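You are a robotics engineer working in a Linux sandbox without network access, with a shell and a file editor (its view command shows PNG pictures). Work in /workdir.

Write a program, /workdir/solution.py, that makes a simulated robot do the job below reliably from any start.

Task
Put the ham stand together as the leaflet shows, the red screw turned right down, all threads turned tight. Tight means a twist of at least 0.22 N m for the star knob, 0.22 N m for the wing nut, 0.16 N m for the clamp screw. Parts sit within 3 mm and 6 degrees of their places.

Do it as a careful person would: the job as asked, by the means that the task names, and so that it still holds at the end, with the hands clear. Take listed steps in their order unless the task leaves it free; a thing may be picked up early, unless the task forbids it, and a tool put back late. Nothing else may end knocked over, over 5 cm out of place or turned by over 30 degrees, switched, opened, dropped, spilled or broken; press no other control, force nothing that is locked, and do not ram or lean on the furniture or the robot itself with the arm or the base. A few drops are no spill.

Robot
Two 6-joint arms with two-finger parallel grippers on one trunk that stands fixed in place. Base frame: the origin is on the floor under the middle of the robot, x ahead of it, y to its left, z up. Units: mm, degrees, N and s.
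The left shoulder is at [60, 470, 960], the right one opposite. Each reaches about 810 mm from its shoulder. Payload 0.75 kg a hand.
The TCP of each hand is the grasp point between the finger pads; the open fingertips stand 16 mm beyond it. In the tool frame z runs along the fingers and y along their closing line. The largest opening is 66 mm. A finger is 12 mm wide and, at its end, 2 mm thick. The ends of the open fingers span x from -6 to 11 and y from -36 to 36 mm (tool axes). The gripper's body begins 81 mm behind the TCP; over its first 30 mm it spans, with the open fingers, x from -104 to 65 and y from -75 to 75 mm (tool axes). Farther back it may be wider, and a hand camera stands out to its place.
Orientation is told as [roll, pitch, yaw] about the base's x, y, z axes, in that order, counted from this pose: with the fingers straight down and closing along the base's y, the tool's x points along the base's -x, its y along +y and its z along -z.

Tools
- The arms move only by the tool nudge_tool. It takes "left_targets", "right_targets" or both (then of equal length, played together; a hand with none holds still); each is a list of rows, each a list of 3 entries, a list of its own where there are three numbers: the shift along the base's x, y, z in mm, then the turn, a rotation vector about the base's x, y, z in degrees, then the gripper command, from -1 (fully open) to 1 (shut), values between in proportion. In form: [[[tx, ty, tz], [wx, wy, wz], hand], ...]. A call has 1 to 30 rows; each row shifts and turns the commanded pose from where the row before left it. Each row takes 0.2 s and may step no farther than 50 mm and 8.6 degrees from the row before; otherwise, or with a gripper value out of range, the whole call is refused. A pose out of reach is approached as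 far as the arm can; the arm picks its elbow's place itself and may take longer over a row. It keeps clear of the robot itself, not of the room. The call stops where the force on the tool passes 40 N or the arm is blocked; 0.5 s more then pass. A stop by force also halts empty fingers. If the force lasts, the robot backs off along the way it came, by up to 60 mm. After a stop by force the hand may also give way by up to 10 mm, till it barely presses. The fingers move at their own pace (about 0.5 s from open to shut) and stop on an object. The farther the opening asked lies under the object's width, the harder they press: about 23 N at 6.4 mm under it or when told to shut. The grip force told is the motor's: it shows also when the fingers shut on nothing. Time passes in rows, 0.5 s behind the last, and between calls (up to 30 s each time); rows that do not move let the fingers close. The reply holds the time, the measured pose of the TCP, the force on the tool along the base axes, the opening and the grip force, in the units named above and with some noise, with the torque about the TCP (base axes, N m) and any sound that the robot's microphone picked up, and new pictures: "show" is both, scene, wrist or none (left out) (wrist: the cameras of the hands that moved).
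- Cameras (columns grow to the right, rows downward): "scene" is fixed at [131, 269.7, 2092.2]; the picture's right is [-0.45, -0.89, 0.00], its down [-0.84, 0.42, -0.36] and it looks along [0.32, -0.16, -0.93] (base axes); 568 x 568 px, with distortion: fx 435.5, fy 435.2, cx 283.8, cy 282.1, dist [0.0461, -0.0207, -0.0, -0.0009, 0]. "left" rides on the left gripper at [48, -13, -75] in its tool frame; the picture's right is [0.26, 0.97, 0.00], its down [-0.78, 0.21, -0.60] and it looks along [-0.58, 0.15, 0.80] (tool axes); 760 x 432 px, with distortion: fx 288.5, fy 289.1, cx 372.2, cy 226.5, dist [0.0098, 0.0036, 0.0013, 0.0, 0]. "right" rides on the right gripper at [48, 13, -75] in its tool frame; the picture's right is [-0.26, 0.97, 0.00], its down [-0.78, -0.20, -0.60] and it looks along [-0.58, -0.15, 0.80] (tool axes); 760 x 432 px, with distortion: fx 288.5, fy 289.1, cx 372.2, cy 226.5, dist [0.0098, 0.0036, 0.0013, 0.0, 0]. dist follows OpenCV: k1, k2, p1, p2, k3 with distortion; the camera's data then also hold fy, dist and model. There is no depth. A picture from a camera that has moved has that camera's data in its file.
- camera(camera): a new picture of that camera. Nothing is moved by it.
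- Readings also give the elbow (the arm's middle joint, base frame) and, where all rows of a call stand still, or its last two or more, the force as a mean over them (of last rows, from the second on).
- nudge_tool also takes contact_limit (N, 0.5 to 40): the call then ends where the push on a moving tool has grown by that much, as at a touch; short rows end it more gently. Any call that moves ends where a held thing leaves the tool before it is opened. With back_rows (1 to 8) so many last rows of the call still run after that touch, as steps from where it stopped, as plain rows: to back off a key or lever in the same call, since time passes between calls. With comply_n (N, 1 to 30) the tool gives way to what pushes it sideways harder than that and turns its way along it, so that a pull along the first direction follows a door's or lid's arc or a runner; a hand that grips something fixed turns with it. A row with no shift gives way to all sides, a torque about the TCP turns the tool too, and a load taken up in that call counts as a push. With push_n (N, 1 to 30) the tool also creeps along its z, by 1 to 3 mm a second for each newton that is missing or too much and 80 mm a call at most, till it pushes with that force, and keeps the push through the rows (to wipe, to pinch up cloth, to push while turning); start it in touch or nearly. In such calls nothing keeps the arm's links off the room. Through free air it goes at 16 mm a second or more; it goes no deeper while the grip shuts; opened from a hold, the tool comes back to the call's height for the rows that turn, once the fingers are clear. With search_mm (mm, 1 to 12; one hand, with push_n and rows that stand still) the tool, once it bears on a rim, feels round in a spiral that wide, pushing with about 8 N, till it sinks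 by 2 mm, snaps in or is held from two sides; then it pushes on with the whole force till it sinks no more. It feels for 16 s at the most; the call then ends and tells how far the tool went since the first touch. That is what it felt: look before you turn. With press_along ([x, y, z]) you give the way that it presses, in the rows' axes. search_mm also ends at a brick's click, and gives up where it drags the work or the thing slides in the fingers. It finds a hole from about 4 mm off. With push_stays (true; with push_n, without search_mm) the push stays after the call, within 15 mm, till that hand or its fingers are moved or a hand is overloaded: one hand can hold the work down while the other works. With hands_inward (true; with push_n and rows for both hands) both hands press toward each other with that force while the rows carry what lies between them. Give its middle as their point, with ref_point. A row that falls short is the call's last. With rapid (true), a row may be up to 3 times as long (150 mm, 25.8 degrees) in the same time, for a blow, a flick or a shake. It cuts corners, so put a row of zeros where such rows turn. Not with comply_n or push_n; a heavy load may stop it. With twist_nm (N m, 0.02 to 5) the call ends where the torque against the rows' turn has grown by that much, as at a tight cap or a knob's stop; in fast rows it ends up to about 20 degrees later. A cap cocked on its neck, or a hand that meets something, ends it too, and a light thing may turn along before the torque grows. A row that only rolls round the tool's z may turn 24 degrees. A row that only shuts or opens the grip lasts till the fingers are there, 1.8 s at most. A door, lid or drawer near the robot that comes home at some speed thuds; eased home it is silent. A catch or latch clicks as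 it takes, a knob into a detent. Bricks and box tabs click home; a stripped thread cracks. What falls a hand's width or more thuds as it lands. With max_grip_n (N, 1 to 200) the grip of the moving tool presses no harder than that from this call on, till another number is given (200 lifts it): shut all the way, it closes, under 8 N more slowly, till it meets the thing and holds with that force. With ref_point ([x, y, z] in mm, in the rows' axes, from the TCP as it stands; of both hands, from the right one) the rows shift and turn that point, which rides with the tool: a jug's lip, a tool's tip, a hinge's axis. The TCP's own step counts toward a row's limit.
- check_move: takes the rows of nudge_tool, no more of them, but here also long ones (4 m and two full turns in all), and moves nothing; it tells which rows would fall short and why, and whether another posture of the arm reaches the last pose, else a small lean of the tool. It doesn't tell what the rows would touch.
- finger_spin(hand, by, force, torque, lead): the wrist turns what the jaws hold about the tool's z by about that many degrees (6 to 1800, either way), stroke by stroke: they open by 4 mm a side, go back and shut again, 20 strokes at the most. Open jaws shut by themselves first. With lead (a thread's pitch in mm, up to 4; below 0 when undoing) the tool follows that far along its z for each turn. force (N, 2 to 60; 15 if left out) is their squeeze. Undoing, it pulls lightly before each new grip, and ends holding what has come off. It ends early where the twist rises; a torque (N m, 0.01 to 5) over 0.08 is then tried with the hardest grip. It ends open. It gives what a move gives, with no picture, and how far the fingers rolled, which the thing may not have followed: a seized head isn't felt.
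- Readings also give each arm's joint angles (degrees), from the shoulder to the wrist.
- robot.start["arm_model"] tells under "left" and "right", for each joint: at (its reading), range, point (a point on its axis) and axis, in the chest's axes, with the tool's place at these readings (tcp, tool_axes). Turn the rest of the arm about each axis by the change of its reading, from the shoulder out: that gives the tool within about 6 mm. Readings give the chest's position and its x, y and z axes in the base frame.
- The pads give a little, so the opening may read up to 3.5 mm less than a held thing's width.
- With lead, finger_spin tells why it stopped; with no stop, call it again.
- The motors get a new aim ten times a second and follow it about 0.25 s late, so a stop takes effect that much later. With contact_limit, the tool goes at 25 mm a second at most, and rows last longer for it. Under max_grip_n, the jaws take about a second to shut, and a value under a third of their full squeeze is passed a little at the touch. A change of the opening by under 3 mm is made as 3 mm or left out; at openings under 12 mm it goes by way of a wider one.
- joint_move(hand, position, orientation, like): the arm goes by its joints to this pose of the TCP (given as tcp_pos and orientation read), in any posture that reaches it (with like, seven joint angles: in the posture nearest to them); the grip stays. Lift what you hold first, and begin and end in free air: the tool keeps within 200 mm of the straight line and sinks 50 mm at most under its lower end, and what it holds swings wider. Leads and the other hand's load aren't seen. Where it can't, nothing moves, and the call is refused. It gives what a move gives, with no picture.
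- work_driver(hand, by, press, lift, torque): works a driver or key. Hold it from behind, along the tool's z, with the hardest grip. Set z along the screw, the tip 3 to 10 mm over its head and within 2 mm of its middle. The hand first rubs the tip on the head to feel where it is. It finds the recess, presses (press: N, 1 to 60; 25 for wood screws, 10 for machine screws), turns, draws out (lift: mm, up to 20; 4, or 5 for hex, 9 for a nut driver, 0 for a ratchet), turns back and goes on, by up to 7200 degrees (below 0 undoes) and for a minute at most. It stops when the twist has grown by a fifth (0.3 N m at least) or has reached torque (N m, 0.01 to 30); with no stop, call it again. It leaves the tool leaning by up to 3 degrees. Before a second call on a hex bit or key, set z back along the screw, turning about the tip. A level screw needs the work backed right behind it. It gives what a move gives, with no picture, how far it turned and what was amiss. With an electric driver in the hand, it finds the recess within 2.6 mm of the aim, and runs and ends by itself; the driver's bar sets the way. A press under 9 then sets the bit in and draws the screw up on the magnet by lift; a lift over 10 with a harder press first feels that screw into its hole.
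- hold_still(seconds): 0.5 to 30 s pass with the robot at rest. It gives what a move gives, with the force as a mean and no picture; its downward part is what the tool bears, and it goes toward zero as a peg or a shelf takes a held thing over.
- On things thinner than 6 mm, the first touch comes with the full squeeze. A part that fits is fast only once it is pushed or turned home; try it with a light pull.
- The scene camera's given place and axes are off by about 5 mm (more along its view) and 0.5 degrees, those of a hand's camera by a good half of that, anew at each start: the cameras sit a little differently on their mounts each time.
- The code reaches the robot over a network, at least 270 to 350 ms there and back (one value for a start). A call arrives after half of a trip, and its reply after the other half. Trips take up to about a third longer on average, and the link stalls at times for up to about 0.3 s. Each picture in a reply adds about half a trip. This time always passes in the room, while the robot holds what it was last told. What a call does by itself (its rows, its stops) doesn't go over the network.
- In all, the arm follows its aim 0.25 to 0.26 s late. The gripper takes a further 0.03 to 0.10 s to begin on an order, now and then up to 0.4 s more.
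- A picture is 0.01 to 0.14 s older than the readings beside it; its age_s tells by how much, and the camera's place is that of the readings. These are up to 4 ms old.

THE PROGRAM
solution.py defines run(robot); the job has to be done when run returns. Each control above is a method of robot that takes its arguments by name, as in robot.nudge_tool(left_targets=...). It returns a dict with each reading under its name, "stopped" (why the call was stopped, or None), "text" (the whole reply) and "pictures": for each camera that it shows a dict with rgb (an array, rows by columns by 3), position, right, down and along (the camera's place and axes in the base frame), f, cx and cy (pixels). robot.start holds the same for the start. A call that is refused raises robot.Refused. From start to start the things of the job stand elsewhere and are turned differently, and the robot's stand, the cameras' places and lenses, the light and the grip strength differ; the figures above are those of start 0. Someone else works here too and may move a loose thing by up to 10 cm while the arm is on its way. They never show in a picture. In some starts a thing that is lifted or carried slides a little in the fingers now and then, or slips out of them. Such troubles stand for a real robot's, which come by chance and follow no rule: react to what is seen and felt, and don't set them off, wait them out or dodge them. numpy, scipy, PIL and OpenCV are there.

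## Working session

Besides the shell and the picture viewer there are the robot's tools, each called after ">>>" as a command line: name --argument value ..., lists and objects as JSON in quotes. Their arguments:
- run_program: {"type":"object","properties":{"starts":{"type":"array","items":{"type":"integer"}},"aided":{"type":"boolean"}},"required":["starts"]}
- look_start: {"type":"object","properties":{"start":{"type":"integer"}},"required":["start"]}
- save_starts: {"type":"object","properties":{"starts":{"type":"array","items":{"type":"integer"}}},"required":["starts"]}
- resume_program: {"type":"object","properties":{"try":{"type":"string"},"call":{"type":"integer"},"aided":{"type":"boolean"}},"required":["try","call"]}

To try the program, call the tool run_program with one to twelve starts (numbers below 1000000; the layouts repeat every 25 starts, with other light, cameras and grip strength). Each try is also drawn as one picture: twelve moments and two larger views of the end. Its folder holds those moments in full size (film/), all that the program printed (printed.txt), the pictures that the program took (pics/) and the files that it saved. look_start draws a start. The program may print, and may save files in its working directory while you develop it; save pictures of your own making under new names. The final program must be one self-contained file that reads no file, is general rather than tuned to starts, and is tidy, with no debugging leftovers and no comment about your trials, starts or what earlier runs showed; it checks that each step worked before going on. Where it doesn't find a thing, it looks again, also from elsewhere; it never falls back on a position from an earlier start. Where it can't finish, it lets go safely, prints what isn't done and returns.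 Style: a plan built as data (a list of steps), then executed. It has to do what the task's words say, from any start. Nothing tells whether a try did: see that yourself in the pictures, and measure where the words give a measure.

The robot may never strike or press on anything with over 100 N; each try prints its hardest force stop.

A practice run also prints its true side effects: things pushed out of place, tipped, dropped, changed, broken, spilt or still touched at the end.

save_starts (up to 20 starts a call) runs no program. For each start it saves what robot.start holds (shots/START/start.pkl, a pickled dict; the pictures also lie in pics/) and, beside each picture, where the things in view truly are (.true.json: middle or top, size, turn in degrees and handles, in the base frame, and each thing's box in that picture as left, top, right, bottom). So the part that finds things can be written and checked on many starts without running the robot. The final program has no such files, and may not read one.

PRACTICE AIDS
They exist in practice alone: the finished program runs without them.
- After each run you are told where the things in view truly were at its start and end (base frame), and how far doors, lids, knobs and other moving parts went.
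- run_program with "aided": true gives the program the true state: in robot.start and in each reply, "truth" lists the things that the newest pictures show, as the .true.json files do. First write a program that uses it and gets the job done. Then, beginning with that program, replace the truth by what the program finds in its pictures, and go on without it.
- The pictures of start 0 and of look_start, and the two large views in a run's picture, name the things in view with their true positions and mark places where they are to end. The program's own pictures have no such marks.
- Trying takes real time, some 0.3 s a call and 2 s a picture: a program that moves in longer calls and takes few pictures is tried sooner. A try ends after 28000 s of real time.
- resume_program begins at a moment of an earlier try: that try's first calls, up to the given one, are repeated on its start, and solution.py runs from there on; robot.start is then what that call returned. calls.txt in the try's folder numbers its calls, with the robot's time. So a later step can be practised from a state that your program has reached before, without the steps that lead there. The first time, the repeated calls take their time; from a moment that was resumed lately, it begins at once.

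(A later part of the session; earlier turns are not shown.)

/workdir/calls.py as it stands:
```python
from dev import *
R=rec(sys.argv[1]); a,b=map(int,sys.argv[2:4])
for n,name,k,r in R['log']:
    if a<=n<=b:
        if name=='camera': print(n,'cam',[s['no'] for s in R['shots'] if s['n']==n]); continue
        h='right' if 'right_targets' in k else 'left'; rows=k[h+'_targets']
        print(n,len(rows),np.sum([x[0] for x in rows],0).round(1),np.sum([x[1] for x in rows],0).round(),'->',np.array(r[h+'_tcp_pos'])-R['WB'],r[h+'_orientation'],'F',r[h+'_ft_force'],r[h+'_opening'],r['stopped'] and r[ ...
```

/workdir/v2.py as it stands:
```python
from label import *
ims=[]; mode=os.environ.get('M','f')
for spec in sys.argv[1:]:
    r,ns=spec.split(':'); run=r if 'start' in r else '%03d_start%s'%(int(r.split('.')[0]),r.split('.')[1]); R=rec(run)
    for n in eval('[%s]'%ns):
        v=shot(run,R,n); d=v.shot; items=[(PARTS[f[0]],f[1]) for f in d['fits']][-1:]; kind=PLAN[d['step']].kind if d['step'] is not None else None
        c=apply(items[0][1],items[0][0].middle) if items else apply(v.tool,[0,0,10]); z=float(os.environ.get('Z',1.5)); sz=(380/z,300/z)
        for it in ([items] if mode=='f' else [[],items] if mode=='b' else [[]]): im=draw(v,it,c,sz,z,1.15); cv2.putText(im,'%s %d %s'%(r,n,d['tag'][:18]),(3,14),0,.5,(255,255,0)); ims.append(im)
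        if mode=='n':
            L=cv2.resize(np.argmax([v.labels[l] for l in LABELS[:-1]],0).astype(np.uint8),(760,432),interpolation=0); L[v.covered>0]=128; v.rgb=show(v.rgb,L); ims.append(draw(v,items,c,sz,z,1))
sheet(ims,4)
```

View /workdir/view/a.png

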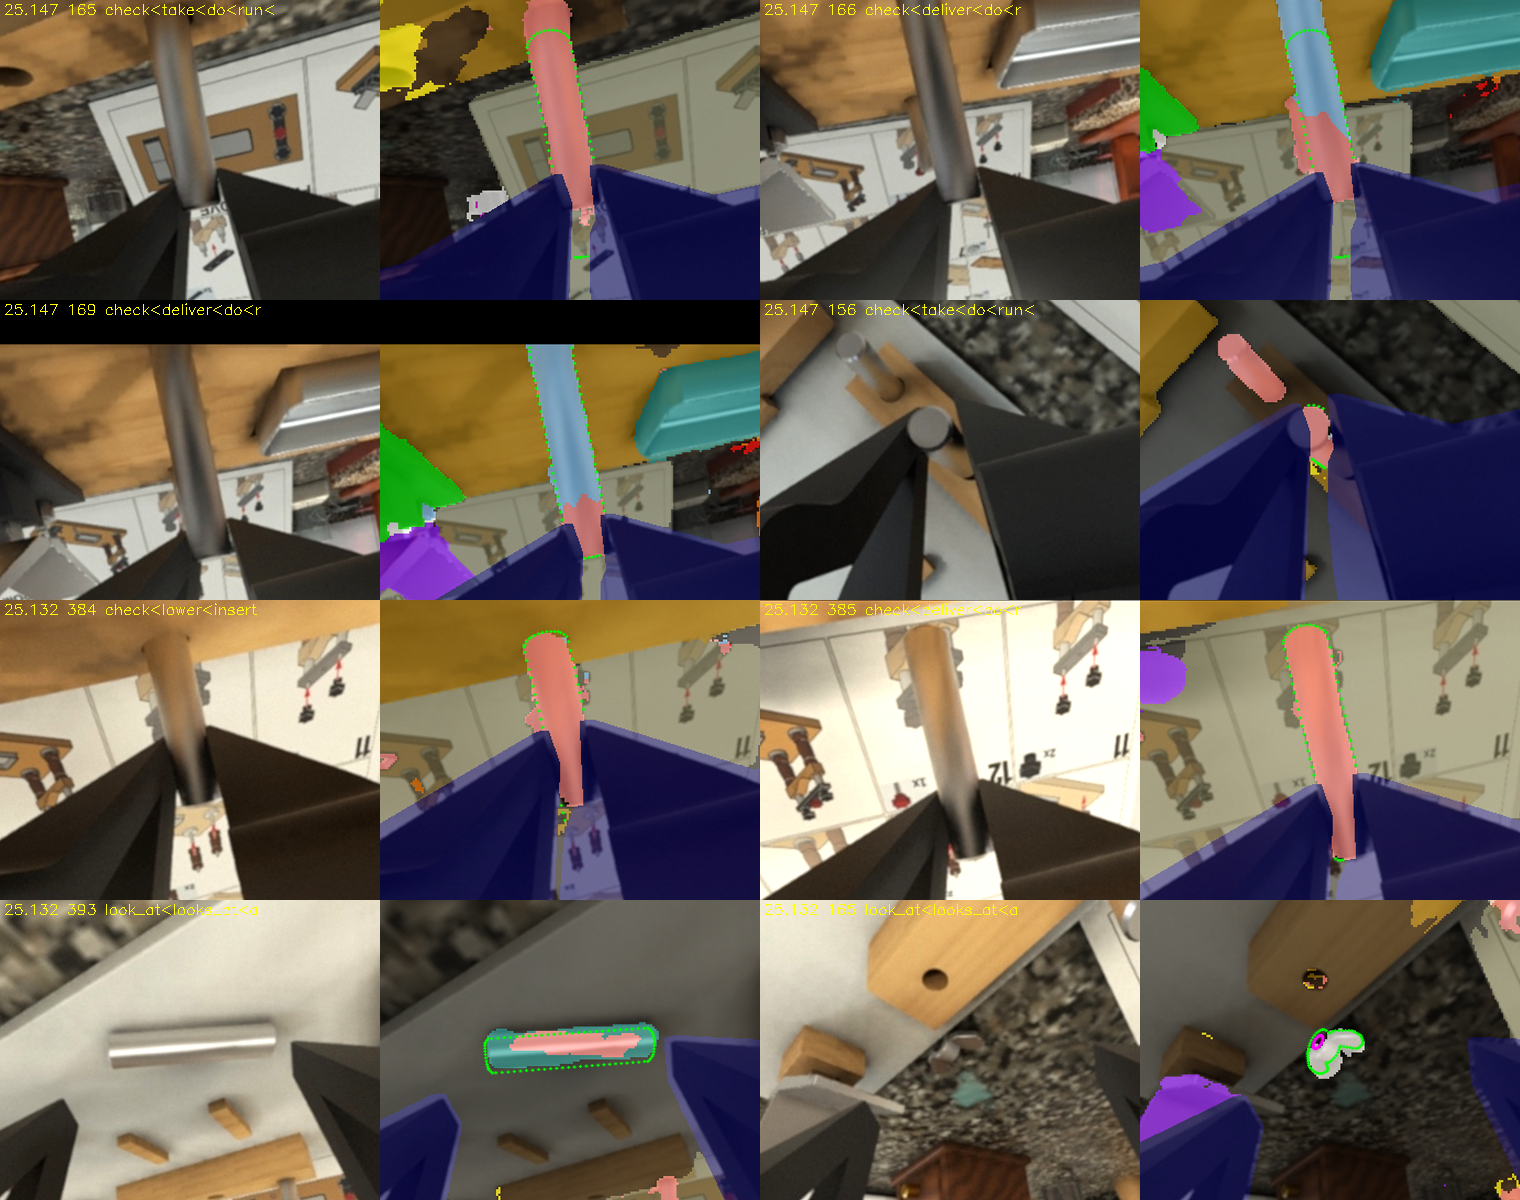

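```bash
cd /workdir && export OPENBLAS_NUM_THREADS=1 && grep -v "board \[" runs/025_start146/log.txt | grep -v -E "rush|thread v|CHECKP" | cut -c1-170 | sed -n '/STEP 4/,/STEP 5/p' | head -40; grep -B3 -A3 "not to be seen" runs/025_start146/log.txt | cut -c1-150; grep -E "lean|turning" runs/025_start{147,138,146}/log.txt | cut -c14-230; cat src/20_shapes.py | sed -n 1,126p; sed -n '/^class Shape/,$p' src/10_geometry.py
```

```text
[638 1353] STEP 4 drip dish in the recess
[648 1387]   locate v113 True moved 97.0 0.53/0.86 truth+1.7-2.1-0.9 tilt 0/2
[651 1393]   locate v114 True moved 4.5 0.62/0.88 truth+1.0+1.5+0.5 tilt 0/0
[651 1393]   pick right at [ 184. -563.    9.] cost 15.7 pinch 2 tilt 47 hold (54.0 -7.1 23.6|-101 101 42)
[664 1410]    ! drip dish in the recess: the fingers have missed their hold
[667 1414]   locate v115 True moved 2.0 0.74/0.90 truth+1.3+1.1-0.2 tilt 0/0
[670 1419]   locate v116 True moved 1.3 0.63/0.89 truth+1.2+1.7+0.3 tilt 0/0
[670 1419]   pick right at [ 184. -563.    9.] cost 21.5 pinch 2 tilt 47 hold (54.0 -7.1 23.6|-101 101 42)
[682 1435]    ! drip dish in the recess: the fingers have missed their hold
[686 1445]   locate v117 True moved 1.8 0.67/0.85 truth+0.9+2.8+0.9 tilt 0/1
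[690 1456]   locate v118 True moved 1.2 0.66/0.88 truth+0.9+2.6+1.2 tilt 0/0
[690 1456]   pick right at [ 184. -564.    8.] cost 25.0 pinch 2 tilt 47 hold (54.0 4.9 21.5|101 101 -42)
[704 1472]   hold v119 open 2.0/2.0 shift(tool) [-2.1  0.5 -0.9] [ 0. -0. -0.] 0.78/0.92 truth+2.3+1.6+0.1 tilt 14/14
[705 1477]    ! stopped in row 14 (right hand): the held thing left the tool; the commanded pose is now the measured one {} travel go
[705 1477]    ! drip dish in the recess: stopped in row 14 (right hand): the held thing left the tool; the commanded pose is now the measured one
[707 1478]   hold v120 open 0.0/2.0 shift(tool) [17.3 -0.3  0.8] [-5.  4. 12.] 0.51/0.53 truth+37.2-15.2-32.4 tilt 18/26
[709 1484]   hold v121 open 0.0/2.0 shift(tool) [0. 0. 0.] [0. 0. 0.] 0.47/0.03 truth+134.1-70.8-12.1 tilt 18/0
[709 1484]    ! drip dish in the recess: the part has slipped out of the fingers
[726 1532] spot 4 views; odd [('dish', array([ 105., -521.,   26.]), 'truth+0.8+1.1-0.2 tilt 18/20')] missing []
[728 1538]   locate v128 True moved 9.5 0.82/0.95 truth+1.6+0.4+3.8 tilt 18/15
[730 1542]   locate v129 True moved 6.2 0.75/0.93 truth+0.4+1.3+1.7 tilt 18/18
[730 1542]   pick right at [ 106. -521.   24.] cost 6.3 pinch 0 tilt 27 hold (-7.1 0.0 23.6|0 135 0)
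[743 1558]   hold v130 open 55.1/56.0 shift(tool) [-0.6  0.4 -0.2] [ 0. -1. -0.] 0.71/0.75 truth+1.5+1.9+0.5 tilt 18/18
[745 1565]   hold v131 open 55.1/56.0 shift(tool) [ 1.4 -0.4  0.6] [-0.  0.  0.] 0.76/0.85 truth+1.3+1.6+0.4 tilt 1/1
[745 1565]   put down (-30.0 -450.0 8.0|0 0 40) fall 0.00 cost 12.5
[747 1569]   let go at (-30.7 -449.5 6.0|-0 -0 40) F [1.5 0.1 1.9]
[752 1576]   locate v132 True moved 7.9 0.84/0.92 truth+6.3+6.5-1.3 tilt 0/4
[755 1584]   locate v133 True moved 9.9 0.73/0.92 truth+0.9-0.4+1.6 tilt 0/0
[758 1594]   locate v134 True moved 1.5 0.62/0.92 truth+1.1-0.2+1.3 tilt 0/1
[758 1594]   pick right at [ -31. -447.   16.] cost 6.3 pinch 2 tilt 45 hold (54.0 -7.1 23.6|-101 101 42)
[765 1602]   hold v135 open 2.1/2.0 shift(tool) [-2.5  0.1 -0.7] [ 1.  1. -0.] 0.85/0.60 truth+1.6-0.1-0.7 tilt 1/1
[767 1606]   hold v136 open 2.1/2.0 shift(tool) [-0.1  0.   0.1] [-1. -0. -0.] 0.72/0.68 truth+0.8-1.0-0.1 tilt 1/1
[767 1606]   put down (-75.0 -390.0 8.0|-0 -0 -160) fall 0.00 cost 12.4
[769 1610]   let go at (-74.4 -389.1 8.2|0 -0 -160) F [-1.1  1.5  4.8]
[775 1618]   locate v137 True moved 3.5 0.78/0.92 truth-0.1+0.1+1.1 tilt 0/1
[779 1628]   locate v138 True moved 1.9 0.72/0.94 truth+0.8-0.5+0.6 tilt 0/0
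[779 1628]   pick right at [ -74. -389.   16.] cost 5.3 pinch 2 tilt 45 hold (54.0 -10.6 20.1|-101 -101 -42)
[789 1641]   hold v139 open 2.1/2.0 shift(tool) [-0.4  0.2 -0.1] [-0. -1. -0.] 0.64/0.91 truth+0.9-0.8+0.0 tilt 1/2
[791 1646]   hold v140 open 2.1/2.0 shift(tool) [-0.4  0.  -0.2] [ 0.  1. -0.] 0.67/0.93 truth+1.5+0.4+1.4 tilt 1/1
[804 1666]   enter True calls 13 tilt 46 off (0.1 0.8 -6.1|1 -0 -0) F [-0.3  2.6  5.5]
[224 484]   thread v58 z 5.6->5.7 yaw 68->77 0.51/0.62 truth+0.1+1.1+1.3 tilt 0/0
[228 496]   rush 0 to 187 True open 15.00 M 0.22 F [ 0.3 -2.5  5.6] [0.6 0.9 0.4] [ 0.5 -5.4  0.3]  
[231 504]   thread v59 z 5.0->5.0 yaw -110->-110 0.41/0.50 truth+1.1+1.1+0.9 tilt 0/0
[234 508]    ! far wing nut: it is not to be seen on its thread
[239 516]   board [-0.1 -1.1 -0.7]  yaw -0.07
[239 516]   confirm v61 True 0.73/0.79 (0.0 -0.1 -2.3|-1 1 75) truth+1.2+1.1+0.6 tilt 0/0
[240 517] CHECKPOINT next [1] cpu 55 mem 335
--
[278 615]   thread v65 z 2.7->3.2 yaw 71->75 0.40/0.60 truth+1.2+1.1+0.6 tilt 0/0
[282 627]   rush 0 to 188 True open 14.90 M 0.15 F [ 0.3 -2.2  5.1] [0.9 0.3 0.5] [ 0.7 -6.   0.3]  
[285 635]   thread v66 z 2.5->2.5 yaw -112->-112 0.24/0.45 truth+1.2+1.1+0.3 tilt 0/0
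[288 639]    ! far wing nut: it is not to be seen on its thread
[293 647]   board [ 0.6 -0.8 -0.6]  yaw -0.03
[293 647]   confirm v68 True 0.66/0.80 (0.1 -0.1 -5.0|-1 -2 -103) truth+0.4+0.8+0.2 tilt 0/0
[294 649] CHECKPOINT next [1] cpu 58 mem 335
t147/log.txt:[213 447]   turning right tilt [33. 40. 33. 31. 30.] slant [-20.  -5.  10.   7.   5.] elbow [42. 52. 50. 60. 53.] span 142.50 h 8.3 to 1.0
t147/log.txt:[430 952]   turning right tilt [34. 39. 34. 31. 30. 24. 20.] slant [-23. -10.   8.   8.   5.  18.  20.] elbow [41. 50. 48. 59. 56. 47. 40.] span 180.00 h 0.8 to 0.0
t147/log.txt:[440 965]   lean 0 -0 to 10 M 7 39 28 51 open 15.70 12.80 F [-6.9 -7.9  7.7] [-1.2 -1.5  3.5]
t147/log.txt:[448 975]   lean 0 0 to 6 M 11 40 60 open 15.90 16.20 F [4.2 0.3 5.1] [0.1 0.6 1.8]
t147/log.txt:[528 1111]   turning right tilt [11. 10. 10. 13. 15. 15. 15.] slant [-5. -5. -5. -2.  0.  0.  0.] elbow [57. 49. 51. 57. 63. 62. 55.] span 187.50 h 8.1 to 0.0
t147/log.txt:[612 1270]   lean 0 62 to 186 M -11 11 15 15 22 18 19 20 16 14 19 15 20 16 13 14 12 14 17 13 15 22 15 20 16 17 17 14 7 13 15 17 14 12 open 14.20 14.20 F [-7.3 -6.5  4.5] [-1.8  1.6 -0. ]
t147/log.txt:[672 1447]   lean 0 26 to 28 M -6 50 open 15.10 15.40 F [-5.2 -4.6  1.9] [ 0.8 -0.1  0. ]
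t147/log.txt:[686 1464]   lean 0 0 to 32 M 2 7 8 8 16 27 33 27 35 57 open 15.10 15.70 F [-6.4 -6.3  1.5] [1.4 0.1 0.1]
t138/log.txt:[304 669]   turning right tilt [35. 27. 16. 16. 16. 11. 14.] slant [-3.  5.  5.  5.  5. 10. 10.] elbow [49. 56. 53. 58. 56. 50. 53.] span 187.50 h 7.4 to 0.0
t138/log.txt:[412 948]   lean 0 153 to 159 M 9 48 57 open 15.50 16.20 F [-6.3 -3.2  3.8] [-1.4  0.7  0.1]
t138/log.txt:[436 982]   lean 11 -0 to 62 M -12 2 11 23 21 22 19 17 12 9 10 3 4 2 7 24 41 49 open 14.90 15.30 F [-4.9 -4.4  3.2] [ 1.2 -1.7 -0.1]
t138/log.txt:[576 1284]   turning right tilt [16. 15. 15. 15. 15. 15. 15.] slant [-5.  0.  0.  0.  0.  0.  0.] elbow [78. 80. 83. 83. 78. 70. 60.] span 187.50 h 7.0 to 0.0
t138/log.txt:[669 1545]   lean 0 162 to 186 M 1 29 41 38 39 39 45 44 open 14.30 14.90 F [-4.9 -5.   4. ] [ 1.4 -2.1 -1.4]
t138/log.txt:[681 1564]   lean 0 0 to 10 M 1 28 41 58 open 14.50 15.50 F [ 2.1 -0.2 10.3] [0.1 1.2 0. ]
t146/log.txt:[191 407]   turning right tilt [40. 29. 21. 21. 18. 16. 23.] slant [-3.  3.  5.  5. 10. 15. 12.] elbow [45. 54. 54. 58. 52. 45. 52.] span 187.50 h 7.7 to 1.0
t146/log.txt:[240 517]   turning right tilt [40. 32. 23. 21. 18. 16. 23.] slant [-3.  7.  8.  5. 10. 15. 12.] elbow [45. 55. 56. 58. 52. 45. 52.] span 187.50 h 5.2 to 1.0
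t146/log.txt:[294 649]   turning right tilt [30. 25. 21. 20. 18. 16. 22.] slant [-5.  5.  5.  0. 10. 15. 10.] elbow [50. 52. 56. 53. 50. 47. 53.] span 187.50 h 2.5 to 1.0
t146/log.txt:[318 725]   turning right tilt [30. 25. 21. 20. 18. 16. 22.] slant [-5.  5.  5.  0. 10. 15. 10.] elbow [50. 52. 56. 53. 50. 47. 53.] span 187.50 h 0.3 to 0.0
t146/log.txt:[342 756]   lean 0 92 to 145 M -4 25 36 31 28 22 17 16 12 -6 7 45 39 39 52 open 14.10 15.90 F [-4.1 -3.4  3.7] [ 1.4 -2.2  0.7]
t146/log.txt:[366 790]   lean 11 -0 to 62 M -3 16 33 33 35 29 30 27 28 23 15 2 9 5 5 44 35 58 open 14.10 15.80 F [-1.3 -1.6  9.5] [-0.3 -2.5  1.3]
t146/log.txt:[435 918]   turning right tilt [10. 10. 10. 10. 10. 11. 11.] slant [0. 0. 0. 0. 0. 3. 5.] elbow [65. 69. 70. 67. 62. 59. 53.] span 187.50 h 6.9 to 0.0
t146/log.txt:[550 1220]   lean 0 24 to 88 M -5 39 40 42 31 31 25 23 19 17 13 11 8 19 31 37 38 43 53 open 14.00 14.70 F [-5.1 -4.5  4. ] [ 1.3  0.8 -0.7]
t146/log.txt:[577 1252]   lean 2 -0 to 77 M -26 11 5 15 32 37 35 31 26 30 23 19 18 12 5 11 20 41 39 46 47 53 open 14.90 14.80 F [-2.9 -3.1  1.8] [ 1.5  0.3 -0.5]


# ---------------------------------------------------------------------------------------------
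# The kit. A part's frame has its origin in the middle of its underside and z up as it is built in.
# ---------------------------------------------------------------------------------------------
@dataclass
class Shape:
    """A union of convex pieces."""
    pieces: list
    mouths: list = field(default_factory=list)
    symmetry: int = 1       # turns about z that leave it the same; 0 for a round thing
    flips: bool = False     # whether it is the same upside down
    hollow: tuple = (0, 0)  # half the size of a cavity that is open at the top

    def __post_init__(self):
        self.corners = np.vstack(self.pieces)
        self.planes = [planes_of(piece) for piece in self.pieces]
        self.low, self.high = self.corners.min(0), self.corners.max(0)
        self.middle = (self.low + self.high) / 2
        self.radius = norm(self.corners - self.middle, axis=1).max()

    @cached_property
    def bulk(self):
        """The middle of its volume."""
        return np.average([piece.mean(0) for piece in self.pieces], axis=0,
                          weights=[ConvexHull(piece).volume for piece in self.pieces])

    @cached_property
    def skin(self):
        points = skin(self.pieces, 4.0)
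        return points[(abs(points[:, :2]) >= self.hollow).any(1) | (points[:, 2] < 2)]

    @cached_property
    def edges(self):
        return np.vstack([edges_of(piece, 1.5 + self.radius / 40) for piece in self.pieces])

    @cached_property
    def rims(self):
        """Short stretches of the mouths' rims: the middle, the stretch, the way out of the hole and the way it faces."""
        rows = [np.r_[row, unit(row[:3] - rim.mean(0)), facing] for rim, facing in self.mouths
                for a, b in zip(rim, np.roll(rim, -1, 0)) for row in stretches(a, b, 2.5)]
        return np.reshape(rows, (-1, 12))

    def hit(self, origin, rays):
        """How far along each ray from one point the shape is met."""
        nearest = np.full(len(rays), np.inf)
        for planes in self.planes:
            slope = rays @ planes[:, :3].T
            reach = -(planes[:, :3] @ origin + planes[:, 3]) / np.where(abs(slope) < 1e-9, 1e-9, slope)
            enter, leave = np.where(slope < -1e-9, reach, 0).max(1), np.where(slope >= -1e-9, reach, np.inf).min(1)
            nearest = np.where(enter < leave, np.minimum(nearest, enter), nearest)
        return nearest

    def distance(self, points):
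        """How far points lie outside the shape (below zero: inside), at least."""
        return np.min([(points @ p[:, :3].T + p[:, 3]).max(-1) for p in self.planes], axis=0)


def square_mouth(half_x, half_y, z, y=0.0):
    return np.array([(1, 1, 0), (-1, 1, 0), (-1, -1, 0), (1, -1, 0)]) * (half_x, half_y, 0) + (0.0, y, z), EZ


WING = [(6, 1), (11.4, 1.7), (18.3, 8.5), (20, 15), (18, 19), (13, 19.6), (7.2, 10)]
PARTS = {
    'ring': Shape([lathe([(19, 0), (19, 10)])], through([0], 4.6, 10), 0, True),
    'column': Shape([lathe([(15, 0), (15, 12), (12, 14.5)]),
                     lathe([(12, 14.5), (13.6, 22), (15, 30), (14.4, 40), (12.9, 52), (12.5, 65)]),
                     lathe([(12.5, 65), (15, 68), (15, 80)])], through([0], 4.6, 80), 0),
    'sleeve': Shape([lathe([(9, 0), (9, 30)])], through([0], 4.6, 30), 0, True),
    'yoke': Shape(copies(plate([(64, 0), (64, 28), (32, 28), (9, 11), (9, 0)], 13), 2)
                  + [box((-9, 9), (-13, 13), (0, 11))], through([-48, 48], 4.8, 28), 2),
    'bar': Shape([box((-64, 64), (-13, 13), (0, 12))],
                 through([-48, 48], 4.8, 12) + through([0], 4.3, 12), 2, True),
    'knob': Shape([lathe([(9, 0), (9, 16.3)])] + star(17, 13.2, 16.3, 27), [bore(0, 4.3, 0, -1)], 6),
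    'screw': Shape([lathe([(3.1, 0), (3.9, 0.8), (3.9, 24.5)]), lathe([(8, 24.5), (8, 32.8)])]
                   + star(15, 11.2, 32.8, 43.1), [], 6),
    'foot': Shape([box((-60, 60), (-22, 22), (0, 8)), box((-12, 12), (-12, 12), (8, 28))],
                  through([-44, 44], 4.8, 8) + [square_mouth(6.5, 6.5, 28)], 2),
    'nut': Shape([lathe([(8, 0), (8, 10)])] + copies(plate(WING, 1.4), 2), through([0], 4.2, 10), 2),
    'cradle': Shape([box((-6, 6), (-6, 6), (0, 30))]
                    + copies(plate([(0, 29), (8, 29), (50, 51.5), (48.3, 55.5), (0, 33)], 19), 2), [], 2),
    'dish': Shape([np.vstack([prism(rounded(55, 28, 7), 4, 18), prism(rounded(52, 25, 6), 0, 0)])], [], 2, hollow=(52.5, 25.5)),
    'pin': Shape([lathe([(5, 0), (6, 1), (6, 59), (5, 60)])], [], 0, True),
}

# The ways a part may be found lying, as the direction in its frame that points up.
UP, DOWN, SIDE = (0, 0, 1), (0, 0, -1), (0, 1, 0)
LIES = {'ring': [UP, SIDE], 'column': [UP, DOWN, SIDE], 'sleeve': [UP, SIDE], 'yoke': [UP, DOWN, SIDE],
        'bar': [UP, SIDE], 'knob': [UP, DOWN, SIDE], 'screw': [UP, DOWN, SIDE, (1, 1, 0)], 'foot': [UP, DOWN, SIDE, (1, 0, -4)],
        'nut': [UP, DOWN, SIDE, (1, 1.7, 0), (-1, 1.7, 0)], 'cradle': [UP, DOWN, SIDE, (-1.1, 0, 1)],
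        'dish': [UP], 'pin': [UP, SIDE]}


def attitudes(kind, ups, step):
    """The distinct rotations, so many degrees apart, in which one of these directions of a part points up."""
    found, symmetry = [], PARTS[kind].symmetry
    for up in unit(np.array(ups, float)):
        period = 360 if abs(up[2]) < 1 else 360 / symmetry if symmetry else step
        found += [turn(yaw * EZ) @ turn(swing(up, EZ)) for yaw in np.arange(0, period, step)]
    return found


MAT_TOP, DECK = 8.0, 33.0
ROD_Y, ROD_X, ROD_TOP = 155.0, 48.0, 205.5
STUD_Y, STUD_X, STUD_TOP = -145.0, 44.0, 53.0
PIN_Y, PIN_X = -62.0, 55.0
RECESS_Y = 34.8
BOARD = Shape([box((-75, 75), (-200, 200), (MAT_TOP, DECK))],
              [bore(x, 6.6, DECK, 1, PIN_Y) for x in (-PIN_X, PIN_X)] + [square_mouth(29, 56, DECK, RECESS_Y)])
RODS, STUDS = ([lathe([(4, DECK), (4, top - 0.8), (3.2, top)], (side * x, y), 20) for side in (-1, 1)]
               for x, y, top in ((ROD_X, ROD_Y, ROD_TOP), (STUD_X, STUD_Y, STUD_TOP)))
POSTS = Shape(RODS + STUDS)
LEAFLET = Shape([plate([(-96.5, 0), (-95.5, 0), (53, 260), (52, 260)], 210)])     # its printed face
LEAFLET_STAND = plate([(-98, 0), (98, 0), (52, 266)], 212)

# One finger of a shut gripper, and the rest of the hand, in the tool's frame.
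FINGER = [np.vstack([box((-2, 8.5), (0, 2), (16,)), box((-24, 21), (5, 27), (-45,))]),
          np.vstack([plate([(15 + 14 * np.cos(a), -53 + 14 * np.sin(a)) for a in np.radians(range(-30, 111, 20))], 10)
                     + (0, 15.5, 0), box((-35, 17), (6, 25), (-74,)), box((-30,), (5, 27), (-45,))])]
HAND_BODY = [box((-30, 22), (-75, 75), (-108, -76)), box((22, 65), (-24, 24), (-108, -73)),
             box((-125, -57), (-21, 21), (-145, -90)), box((-57, 12), (-21, 21), (-140, -108)),
             lathe([(36, -137), (36, -215)], sides=12)]


def fingers(opening):
    return [(piece + (0, opening / 2, 0)) * (1, side, 1) for side in (-1, 1) for piece in FINGER]
```

```bash
cd /workdir && export OPENBLAS_NUM_THREADS=1 && python calls.py 025_start146 657 664 | cut -c1-150; python calls.py 025_start146 678 682 | cut -c1-150; python calls.py 025_start146 698 706 | cut -c1-150; rm -f view/*.png; Z=.8 M=f python v2.py 25.146:113,114,116,118,119,120,121,128; sed -n 1,123p train.py | sed -n '/^class Data/,$p'; cat label.py
```

```text
657 1 [-2.5  0.9 -3.2] [ 1.  1. -0.] -> [ 170.8 -606.8   43.1] [-20.9, -43.9, 9.0] F [-1.5, 0.6, 0.6] 14.8 
658 1 [0.2 0.5 0. ] [ 0. -0.  0.] -> [ 170.8 -606.9   43. ] [-20.9, -43.8, 9.0] F [-3.0, 0.6, 0.5] 14.8 
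659 1 [0.8 0.6 0.6] [ 0. -0.  0.] -> [ 171.5 -606.1   43.2] [-20.4, -44.1, 8.7] F [-0.5, -0.7, -0.5] 14.8 
660 1 [-0.9 -0.8 -0.7] [-1.  0.  0.] -> [ 171.6 -606.8   43.7] [-21.1, -44.1, 9.4] F [0.6, -0.1, 0.5] 14.8 
661 1 [0 0 0] [0 0 0] -> [ 171.7 -606.7   43.5] [-20.9, -44.2, 9.2] F [0.3, 0.2, 0.3] 0.0 
662 1 [-0.6  3.8  4. ] [ 0. -0.  0.] -> [ 171.1 -606.9   42.9] [-20.8, -43.9, 9.1] F [1.5, -0.5, 0.4] 0.0 
663 1 [0 0 0] [0 0 0] -> [ 170.8 -606.2   41.9] [-20.6, -44.1, 8.9] F [4.2, -0.9, 0.2] 15.0 
664 6 [-25.4  12.2  26.3] [ 0. -0.  0.] -> [ 147.3 -596.4   64.4] [-20.2, -43.8, 8.4] F [6.2, -0.6, -0.6] 15.0 
678 1 [-0.7  0.3 -1. ] [ 0.  0. -0.] -> [ 170.  -605.6   43.5] [-20.9, -45.4, 8.7] F [-1.9, 1.8, 0.1] 15.0 
679 1 [0 0 0] [0 0 0] -> [ 170.1 -605.3   43.4] [-20.6, -45.4, 8.4] F [-3.4, 0.7, 1.1] 0.0 
680 1 [-0.7  3.6  4.2] [ 0. -0.  0.] -> [ 169.  -605.5   42.5] [-20.6, -45.0, 8.4] F [-0.5, -0.1, 0.4] 0.0 
681 1 [0 0 0] [0 0 0] -> [ 169.9 -605.2   43.3] [-20.7, -45.3, 8.6] F [0.3, 0.2, -0.7] 15.0 
682 6 [-25.8  12.3  25.7] [ 0. -0.  0.] -> [ 145.8 -594.7   63.4] [-20.4, -45.0, 8.4] F [6.1, -1.9, -1.0] 15.0 
698 1 [ 1.  -1.4  1.1] [-0. -0. -0.] -> [ 184.  -516.3   40.6] [18.6, -46.4, -20.2] F [-3.4, -0.5, -0.4] 14.9 
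699 1 [ 0.1 -0.8  0.1] [-0. -0. -0.] -> [ 183.8 -519.2   40.1] [17.5, -46.6, -19.9] F [-4.5, -0.3, 0.1] 14.9 
700 1 [-0.1  2.6  0.1] [1. 0. 0.] -> [ 184.4 -516.    40.9] [19.0, -46.5, -20.7] F [-4.6, 0.1, -0.2] 14.9 
701 1 [-0.3 -1.4 -0.5] [-1.  0. -0.] -> [ 183.9 -517.    40.5] [18.1, -46.3, -20.0] F [-5.6, 0.9, -0.1] 14.9 
702 1 [0 0 0] [0 0 0] -> [ 185.4 -516.5   42.2] [18.6, -46.8, -20.4] F [-1.5, 1.2, 0.7] 1.9 
703 5 [-0.1  1.1 47. ] [ 0. -2.  0.] -> [ 184.6 -515.6   67.2] [18.8, -46.6, -20.4] F [-0.1, -0.6, -2.9] 2.0 
704 cam [119]
705 30 [-308.7   99.3  -23.8] [ -4.  12. 117.] -> [  45.6 -460.1  100.9] [3.6, -31.7, 43.8] F [-0.7, 0.3, -0.9] 0.0 stopped in row 14 (r
706 1 [0 0 0] [0 0 0] -> [  45.6 -460.1  101. ] [3.6, -31.7, 43.8] F [-0.9, 0.0, -1.1] 0.0 
class Data:
    def __init__(s,files,rng):
        s.rng=rng; s.new=[f.split('/')[-1][:3]>'012' for f in files]; s.I=[np.fromfile(f,np.uint8) for f in files]; s.L=[np.fromfile(f[:-3]+'png',np.uint8) for f in files]; s.spots=[[] for _ in range(17)]; s.sprites=[[] for _ in range(13)]
        for i,f in enumerate(files):
            L=cv2.imdecode(s.L[i],0); C=np.where(L<64,L&15,99); im=None; new=f.split('/')[-1][:3]>='015'
            for k in range(17):
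                y,x=np.nonzero(C[::2,::2]==k if k<16 else (L[::2,::2]&(16+64+128))==16)
                if len(y)<6: continue
                for j in rng.integers(len(y),size=int(np.clip(len(y)**.5/(6 if k in(0,13,15) else 5),1,8 if k in(0,13,15) else 16))*(E('NUT',3) if new and k==9 and len(y)>200 else 3 if new and k==12 and len(y)>60 else 1)): s.spots[k].append((i,int(2*x[j]),int(2*y[j])))
                if 0<k<13 and len(y)>150 and (rng.random()<E('SPR',.5) or new and k in(9,12)):
                    n,cc,st,_=cv2.connectedComponentsWithStats((C==k).astype(np.uint8))
                    for c in range(1,n):
                        x0,y0,w,h,ar=st[c]
                        if ar<600 or x0<4 or y0<4 or x0+w>756 or y0+h>428: continue
                        win=np.s_[y0-3:y0+h+3,x0-3:x0+w+3]; m=(cc[win]==c).astype(np.uint8); ring=cv2.dilate(m,np.ones((3,3)))>m
                        if np.mean((C[win][ring]!=0)&(C[win][ring]<13)&(k!=9)|(C[win][ring]==99))>.12: continue
                        if im is None: im=cv2.imdecode(s.I[i],1)
                        s.sprites[k].append((im[win].copy(),L[win]*m))
        if E('VERB',0): print('spots',[len(a) for a in s.spots],'sprites',[len(a) for a in s.sprites],flush=True)
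        p=np.ones(17); p[0]=5; p[9]=3.5; p[12]=3; p[10]=1.4; p[6]=1.6; p[3]=1.4; p[14]=2; p[15]=.5; p[16]=1.5; s.p=p/p.sum()
from dev import *
KINDS=['']+list(PARTS)+['board','post','leaflet']
FENCE=Shape(FITTINGS[-4:]); BLOCK=[(Shape([p]),np.eye(4)) for p in WORKPLACE+FITTINGS[:-4]]; VAGUE=[(Shape([p]),np.eye(4)) for p in CLUTTER[3:]]
def cast(v,R,sh,T):
    """depth image of a shape, in its bounding window"""
    d=np.full(R.shape[:2],np.inf,'f'); back=inverse(T); eye=apply(back,v.pose[:3,3])
    for piece,pl in zip(sh.pieces,sh.planes):
        loc=v.local(apply(T,piece))
        if loc[:,2].max()<5: continue
        x0,y0,x1,y1=0,0,*v.size
        if loc[:,2].min()>5: u=v.pixels(loc); m=3+np.ptp(u,axis=0).max()*.02; x0,y0=np.clip(u.min(0)-m,0,v.size).astype(int); x1,y1=np.clip(u.max(0)+m,0,v.size).astype(int)
        if x1<=x0 or y1<=y0: continue
        r=(R[y0:y1,x0:x1].reshape(-1,3)@back[:3,:3].T.astype('f')).T; en=np.zeros(r.shape[1],'f'); lv=np.full(r.shape[1],np.inf,'f')
        for p in pl.astype('f'):
            s=p[:3]@r; h=np.float32(p[:3]@eye+p[3])
            with np.errstate(all='ignore'): t=-h/s
            if h>0: en=np.maximum(en,np.where(s<0,t,np.inf))
            else: lv=np.minimum(lv,np.where(s>0,t,np.inf))
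        np.minimum(d[y0:y1,x0:x1],np.where(en<lv,en,np.inf).reshape(y1-y0,x1-x0),out=d[y0:y1,x0:x1])
    return d
def render(v,things,unsure=(),lost=None):
    """label image: class | 16*hole ; 64 = ignore ; 128 = finger.  things: (kind, shape, pose)"""
    gy,gx=np.mgrid[:v.size[1],:v.size[0]]; R=v.rays(np.c_[gx.ravel(),gy.ravel()]).reshape(gx.shape+(3,)).astype('f')
    depth=np.full(gx.shape,np.inf,'f'); L=np.zeros(gx.shape,np.uint8); eye=v.pose[:3,3]
    for sh,T in BLOCK: depth=np.minimum(depth,cast(v,R,sh,T)+1.5)
    for k,sh,T in list(things)+[('board',BOARD,np.eye(4)),('board',FENCE,np.eye(4)),('post',POSTS,np.eye(4))]:
        d=cast(v,R,sh,T); m=d<depth
        if not m.any(): continue
        depth[m]=d[m]; L[m]=KINDS.index(k); back=inverse(T); e=apply(back,eye)
        if sh.mouths:
            ii=np.nonzero(m); X=e+(R[ii]@back[:3,:3].T)*d[ii][:,None]
            for rim,f in sh.mouths:
                if (e-rim.mean(0))@f<=0: continue
                c=np.nonzero((abs(X[:,2]-rim[0,2])<.05)&(X[:,:2]>rim.min(0)[:2]).all(1)&(X[:,:2]<rim.max(0)[:2]).all(1))[0]
                if len(rim)>4: c=c[norm(X[c,:2]-rim.mean(0)[:2],axis=1)<np.ptp(rim[:,0])/2]
                L[ii[0][c],ii[1][c]]|=16
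    for sh,T in VAGUE: L[(cast(v,R,sh,T)<depth-12)&(L>0)&(L!=15)]|=64
    for sh,T in unsure: L[(cast(v,R,sh,T)<depth+1)&(L!=15)]|=64
    if lost is not None:
        G=eye+R*((15-eye[2])/np.minimum(R[...,2:],-1e-6)); L[(L==0)&(G[...,:2]>lost[0]).all(-1)&(G[...,:2]<lost[1]).all(-1)]|=64
    L[v.covered>0]=128
    return L
COL=np.array([(0,0,0),(0,255,255),(255,128,0),(128,255,128),(255,255,0),(0,128,255),(255,0,255),(255,0,0),(0,255,0),(255,255,255),(128,0,255),(0,128,128),(255,128,128),(128,96,0),(128,200,255),(90,90,60)],np.uint8)
def show(rgb,L):
    c=COL[L&15].copy(); c[(L&16)>0]//=3; c[(L&64)>0]=(70,0,0); c[L==128]=(0,0,90); return cv2.addWeighted(rgb,.5,c,.6,0)
def save(name,v,L):
    os.makedirs('/workdir/data',exist_ok=True); cv2.imwrite(f'/workdir/data/{name}.jpg',v.rgb,[cv2.IMWRITE_JPEG_QUALITY,96]); cv2.imwrite(f'/workdir/data/{name}.png',L)
if __name__=='__main__':
    ims=[]
    for run in RUNS[int(sys.argv[1])::2]:
        D,arms,V=loadal(run); P=pickle.load(open(f'runs/{run}/parts1.pkl','rb')); TL=pickle.load(open(f'runs/{run}/leaf2.pkl','rb'))
        n={k:sum(p['kind']==k for p in P) for k in PARTS}; moved={'36':'knob','38':'yoke'}.get(run[-2:])
        th=[(p['kind'],PARTS[p['kind']],p['pose']) for p in P]+[('leaflet',LEAFLET,TL)]
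        un=[(Shape([LEAFLET_STAND]),TL)]+[(Shape([box(*zip(sh.low-3,sh.high+3))]),T) for k,sh,T in th if k==moved]
        for i,v in enumerate(V):
            if not v.arm: continue
            L=render(v,th,un,((-150,-660),(280,-50)) if n['screw']<1 or n['nut']<2 else None); save(f'{run}_{i:03d}',v,L)
            if i%9==5 and len(ims)<12: ims.append(show(v.rgb,L))
    if sys.argv[1]=='0': sheet(ims,3,.66)
```

View /workdir/view/a.png

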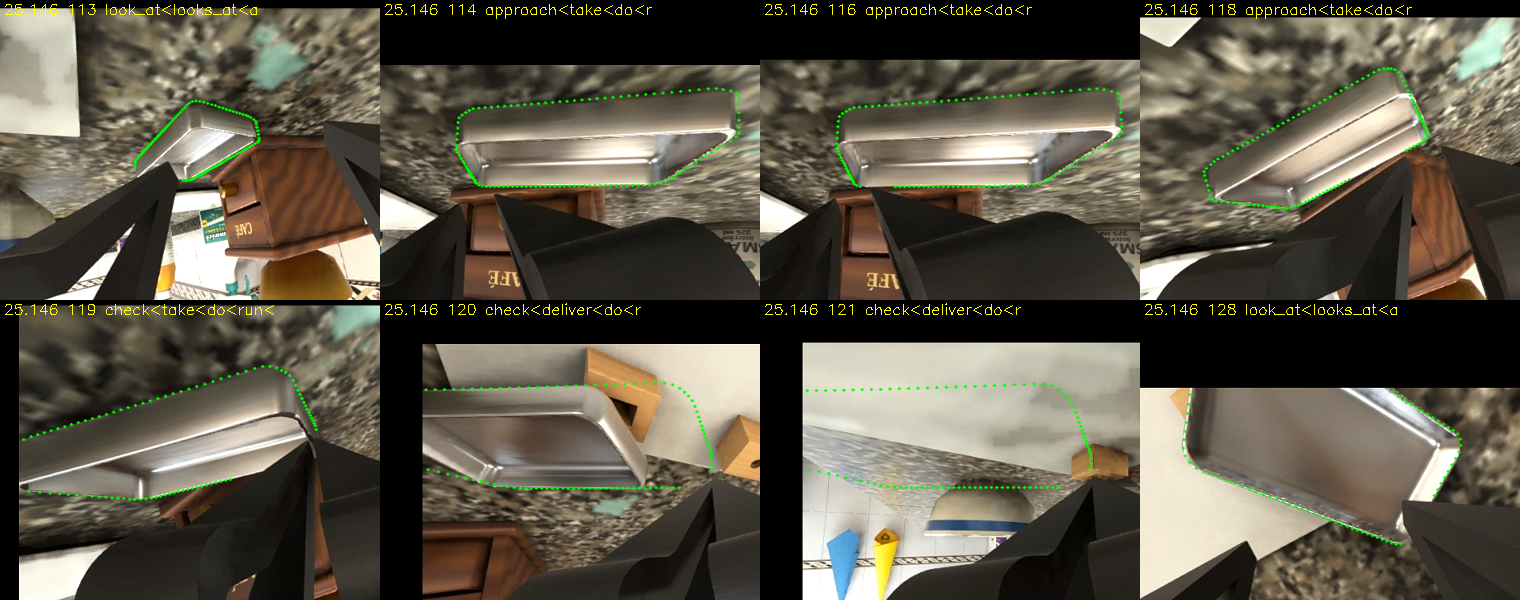

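```bash
cd /workdir; wc -l src/*.py; cat mk.sh; cat cfg.py; cat ed.py
```

```text
    16 src/00_head.py
   168 src/10_geometry.py
   126 src/20_shapes.py
   251 src/30_arm.py
   144 src/35_room.py
    58 src/38_net.py
   218 src/40_camera.py
   181 src/55_fit.py
    62 src/60_routes.py
   311 src/65_grasps.py
   227 src/70_bench.py
   632 src/80_job.py
    60 src/90_plan.py
    14 src/95_run.py
  1503 src/99_weights.py
  3971 total
cd /workdir && python build.py 'src/*.py' dev_log.py dev_run.py "$@" cfg.py >/dev/null && python -c "import ast;ast.parse(open('solution.py').read())" && echo built
GO_ON=True; CAP=900
def STEPS(s): return range(7)
def sub(f,a,b):
    f='/workdir/src/'+f+'.py' if '.' not in f else f; s=open(f).read(); assert s.count(a)==1,(f,s.count(a),a); open(f,'w').write(s.replace(a,b))
def between(f,a,b,new):
    f='/workdir/src/'+f+'.py' if '.' not in f else f; s=open(f).read(); assert s.count(a)==1,(f,s.count(a),a); i=s.index(a); j=s.index(b,i) if b else len(s); open(f,'w').write(s[:i]+new+s[j:])
```

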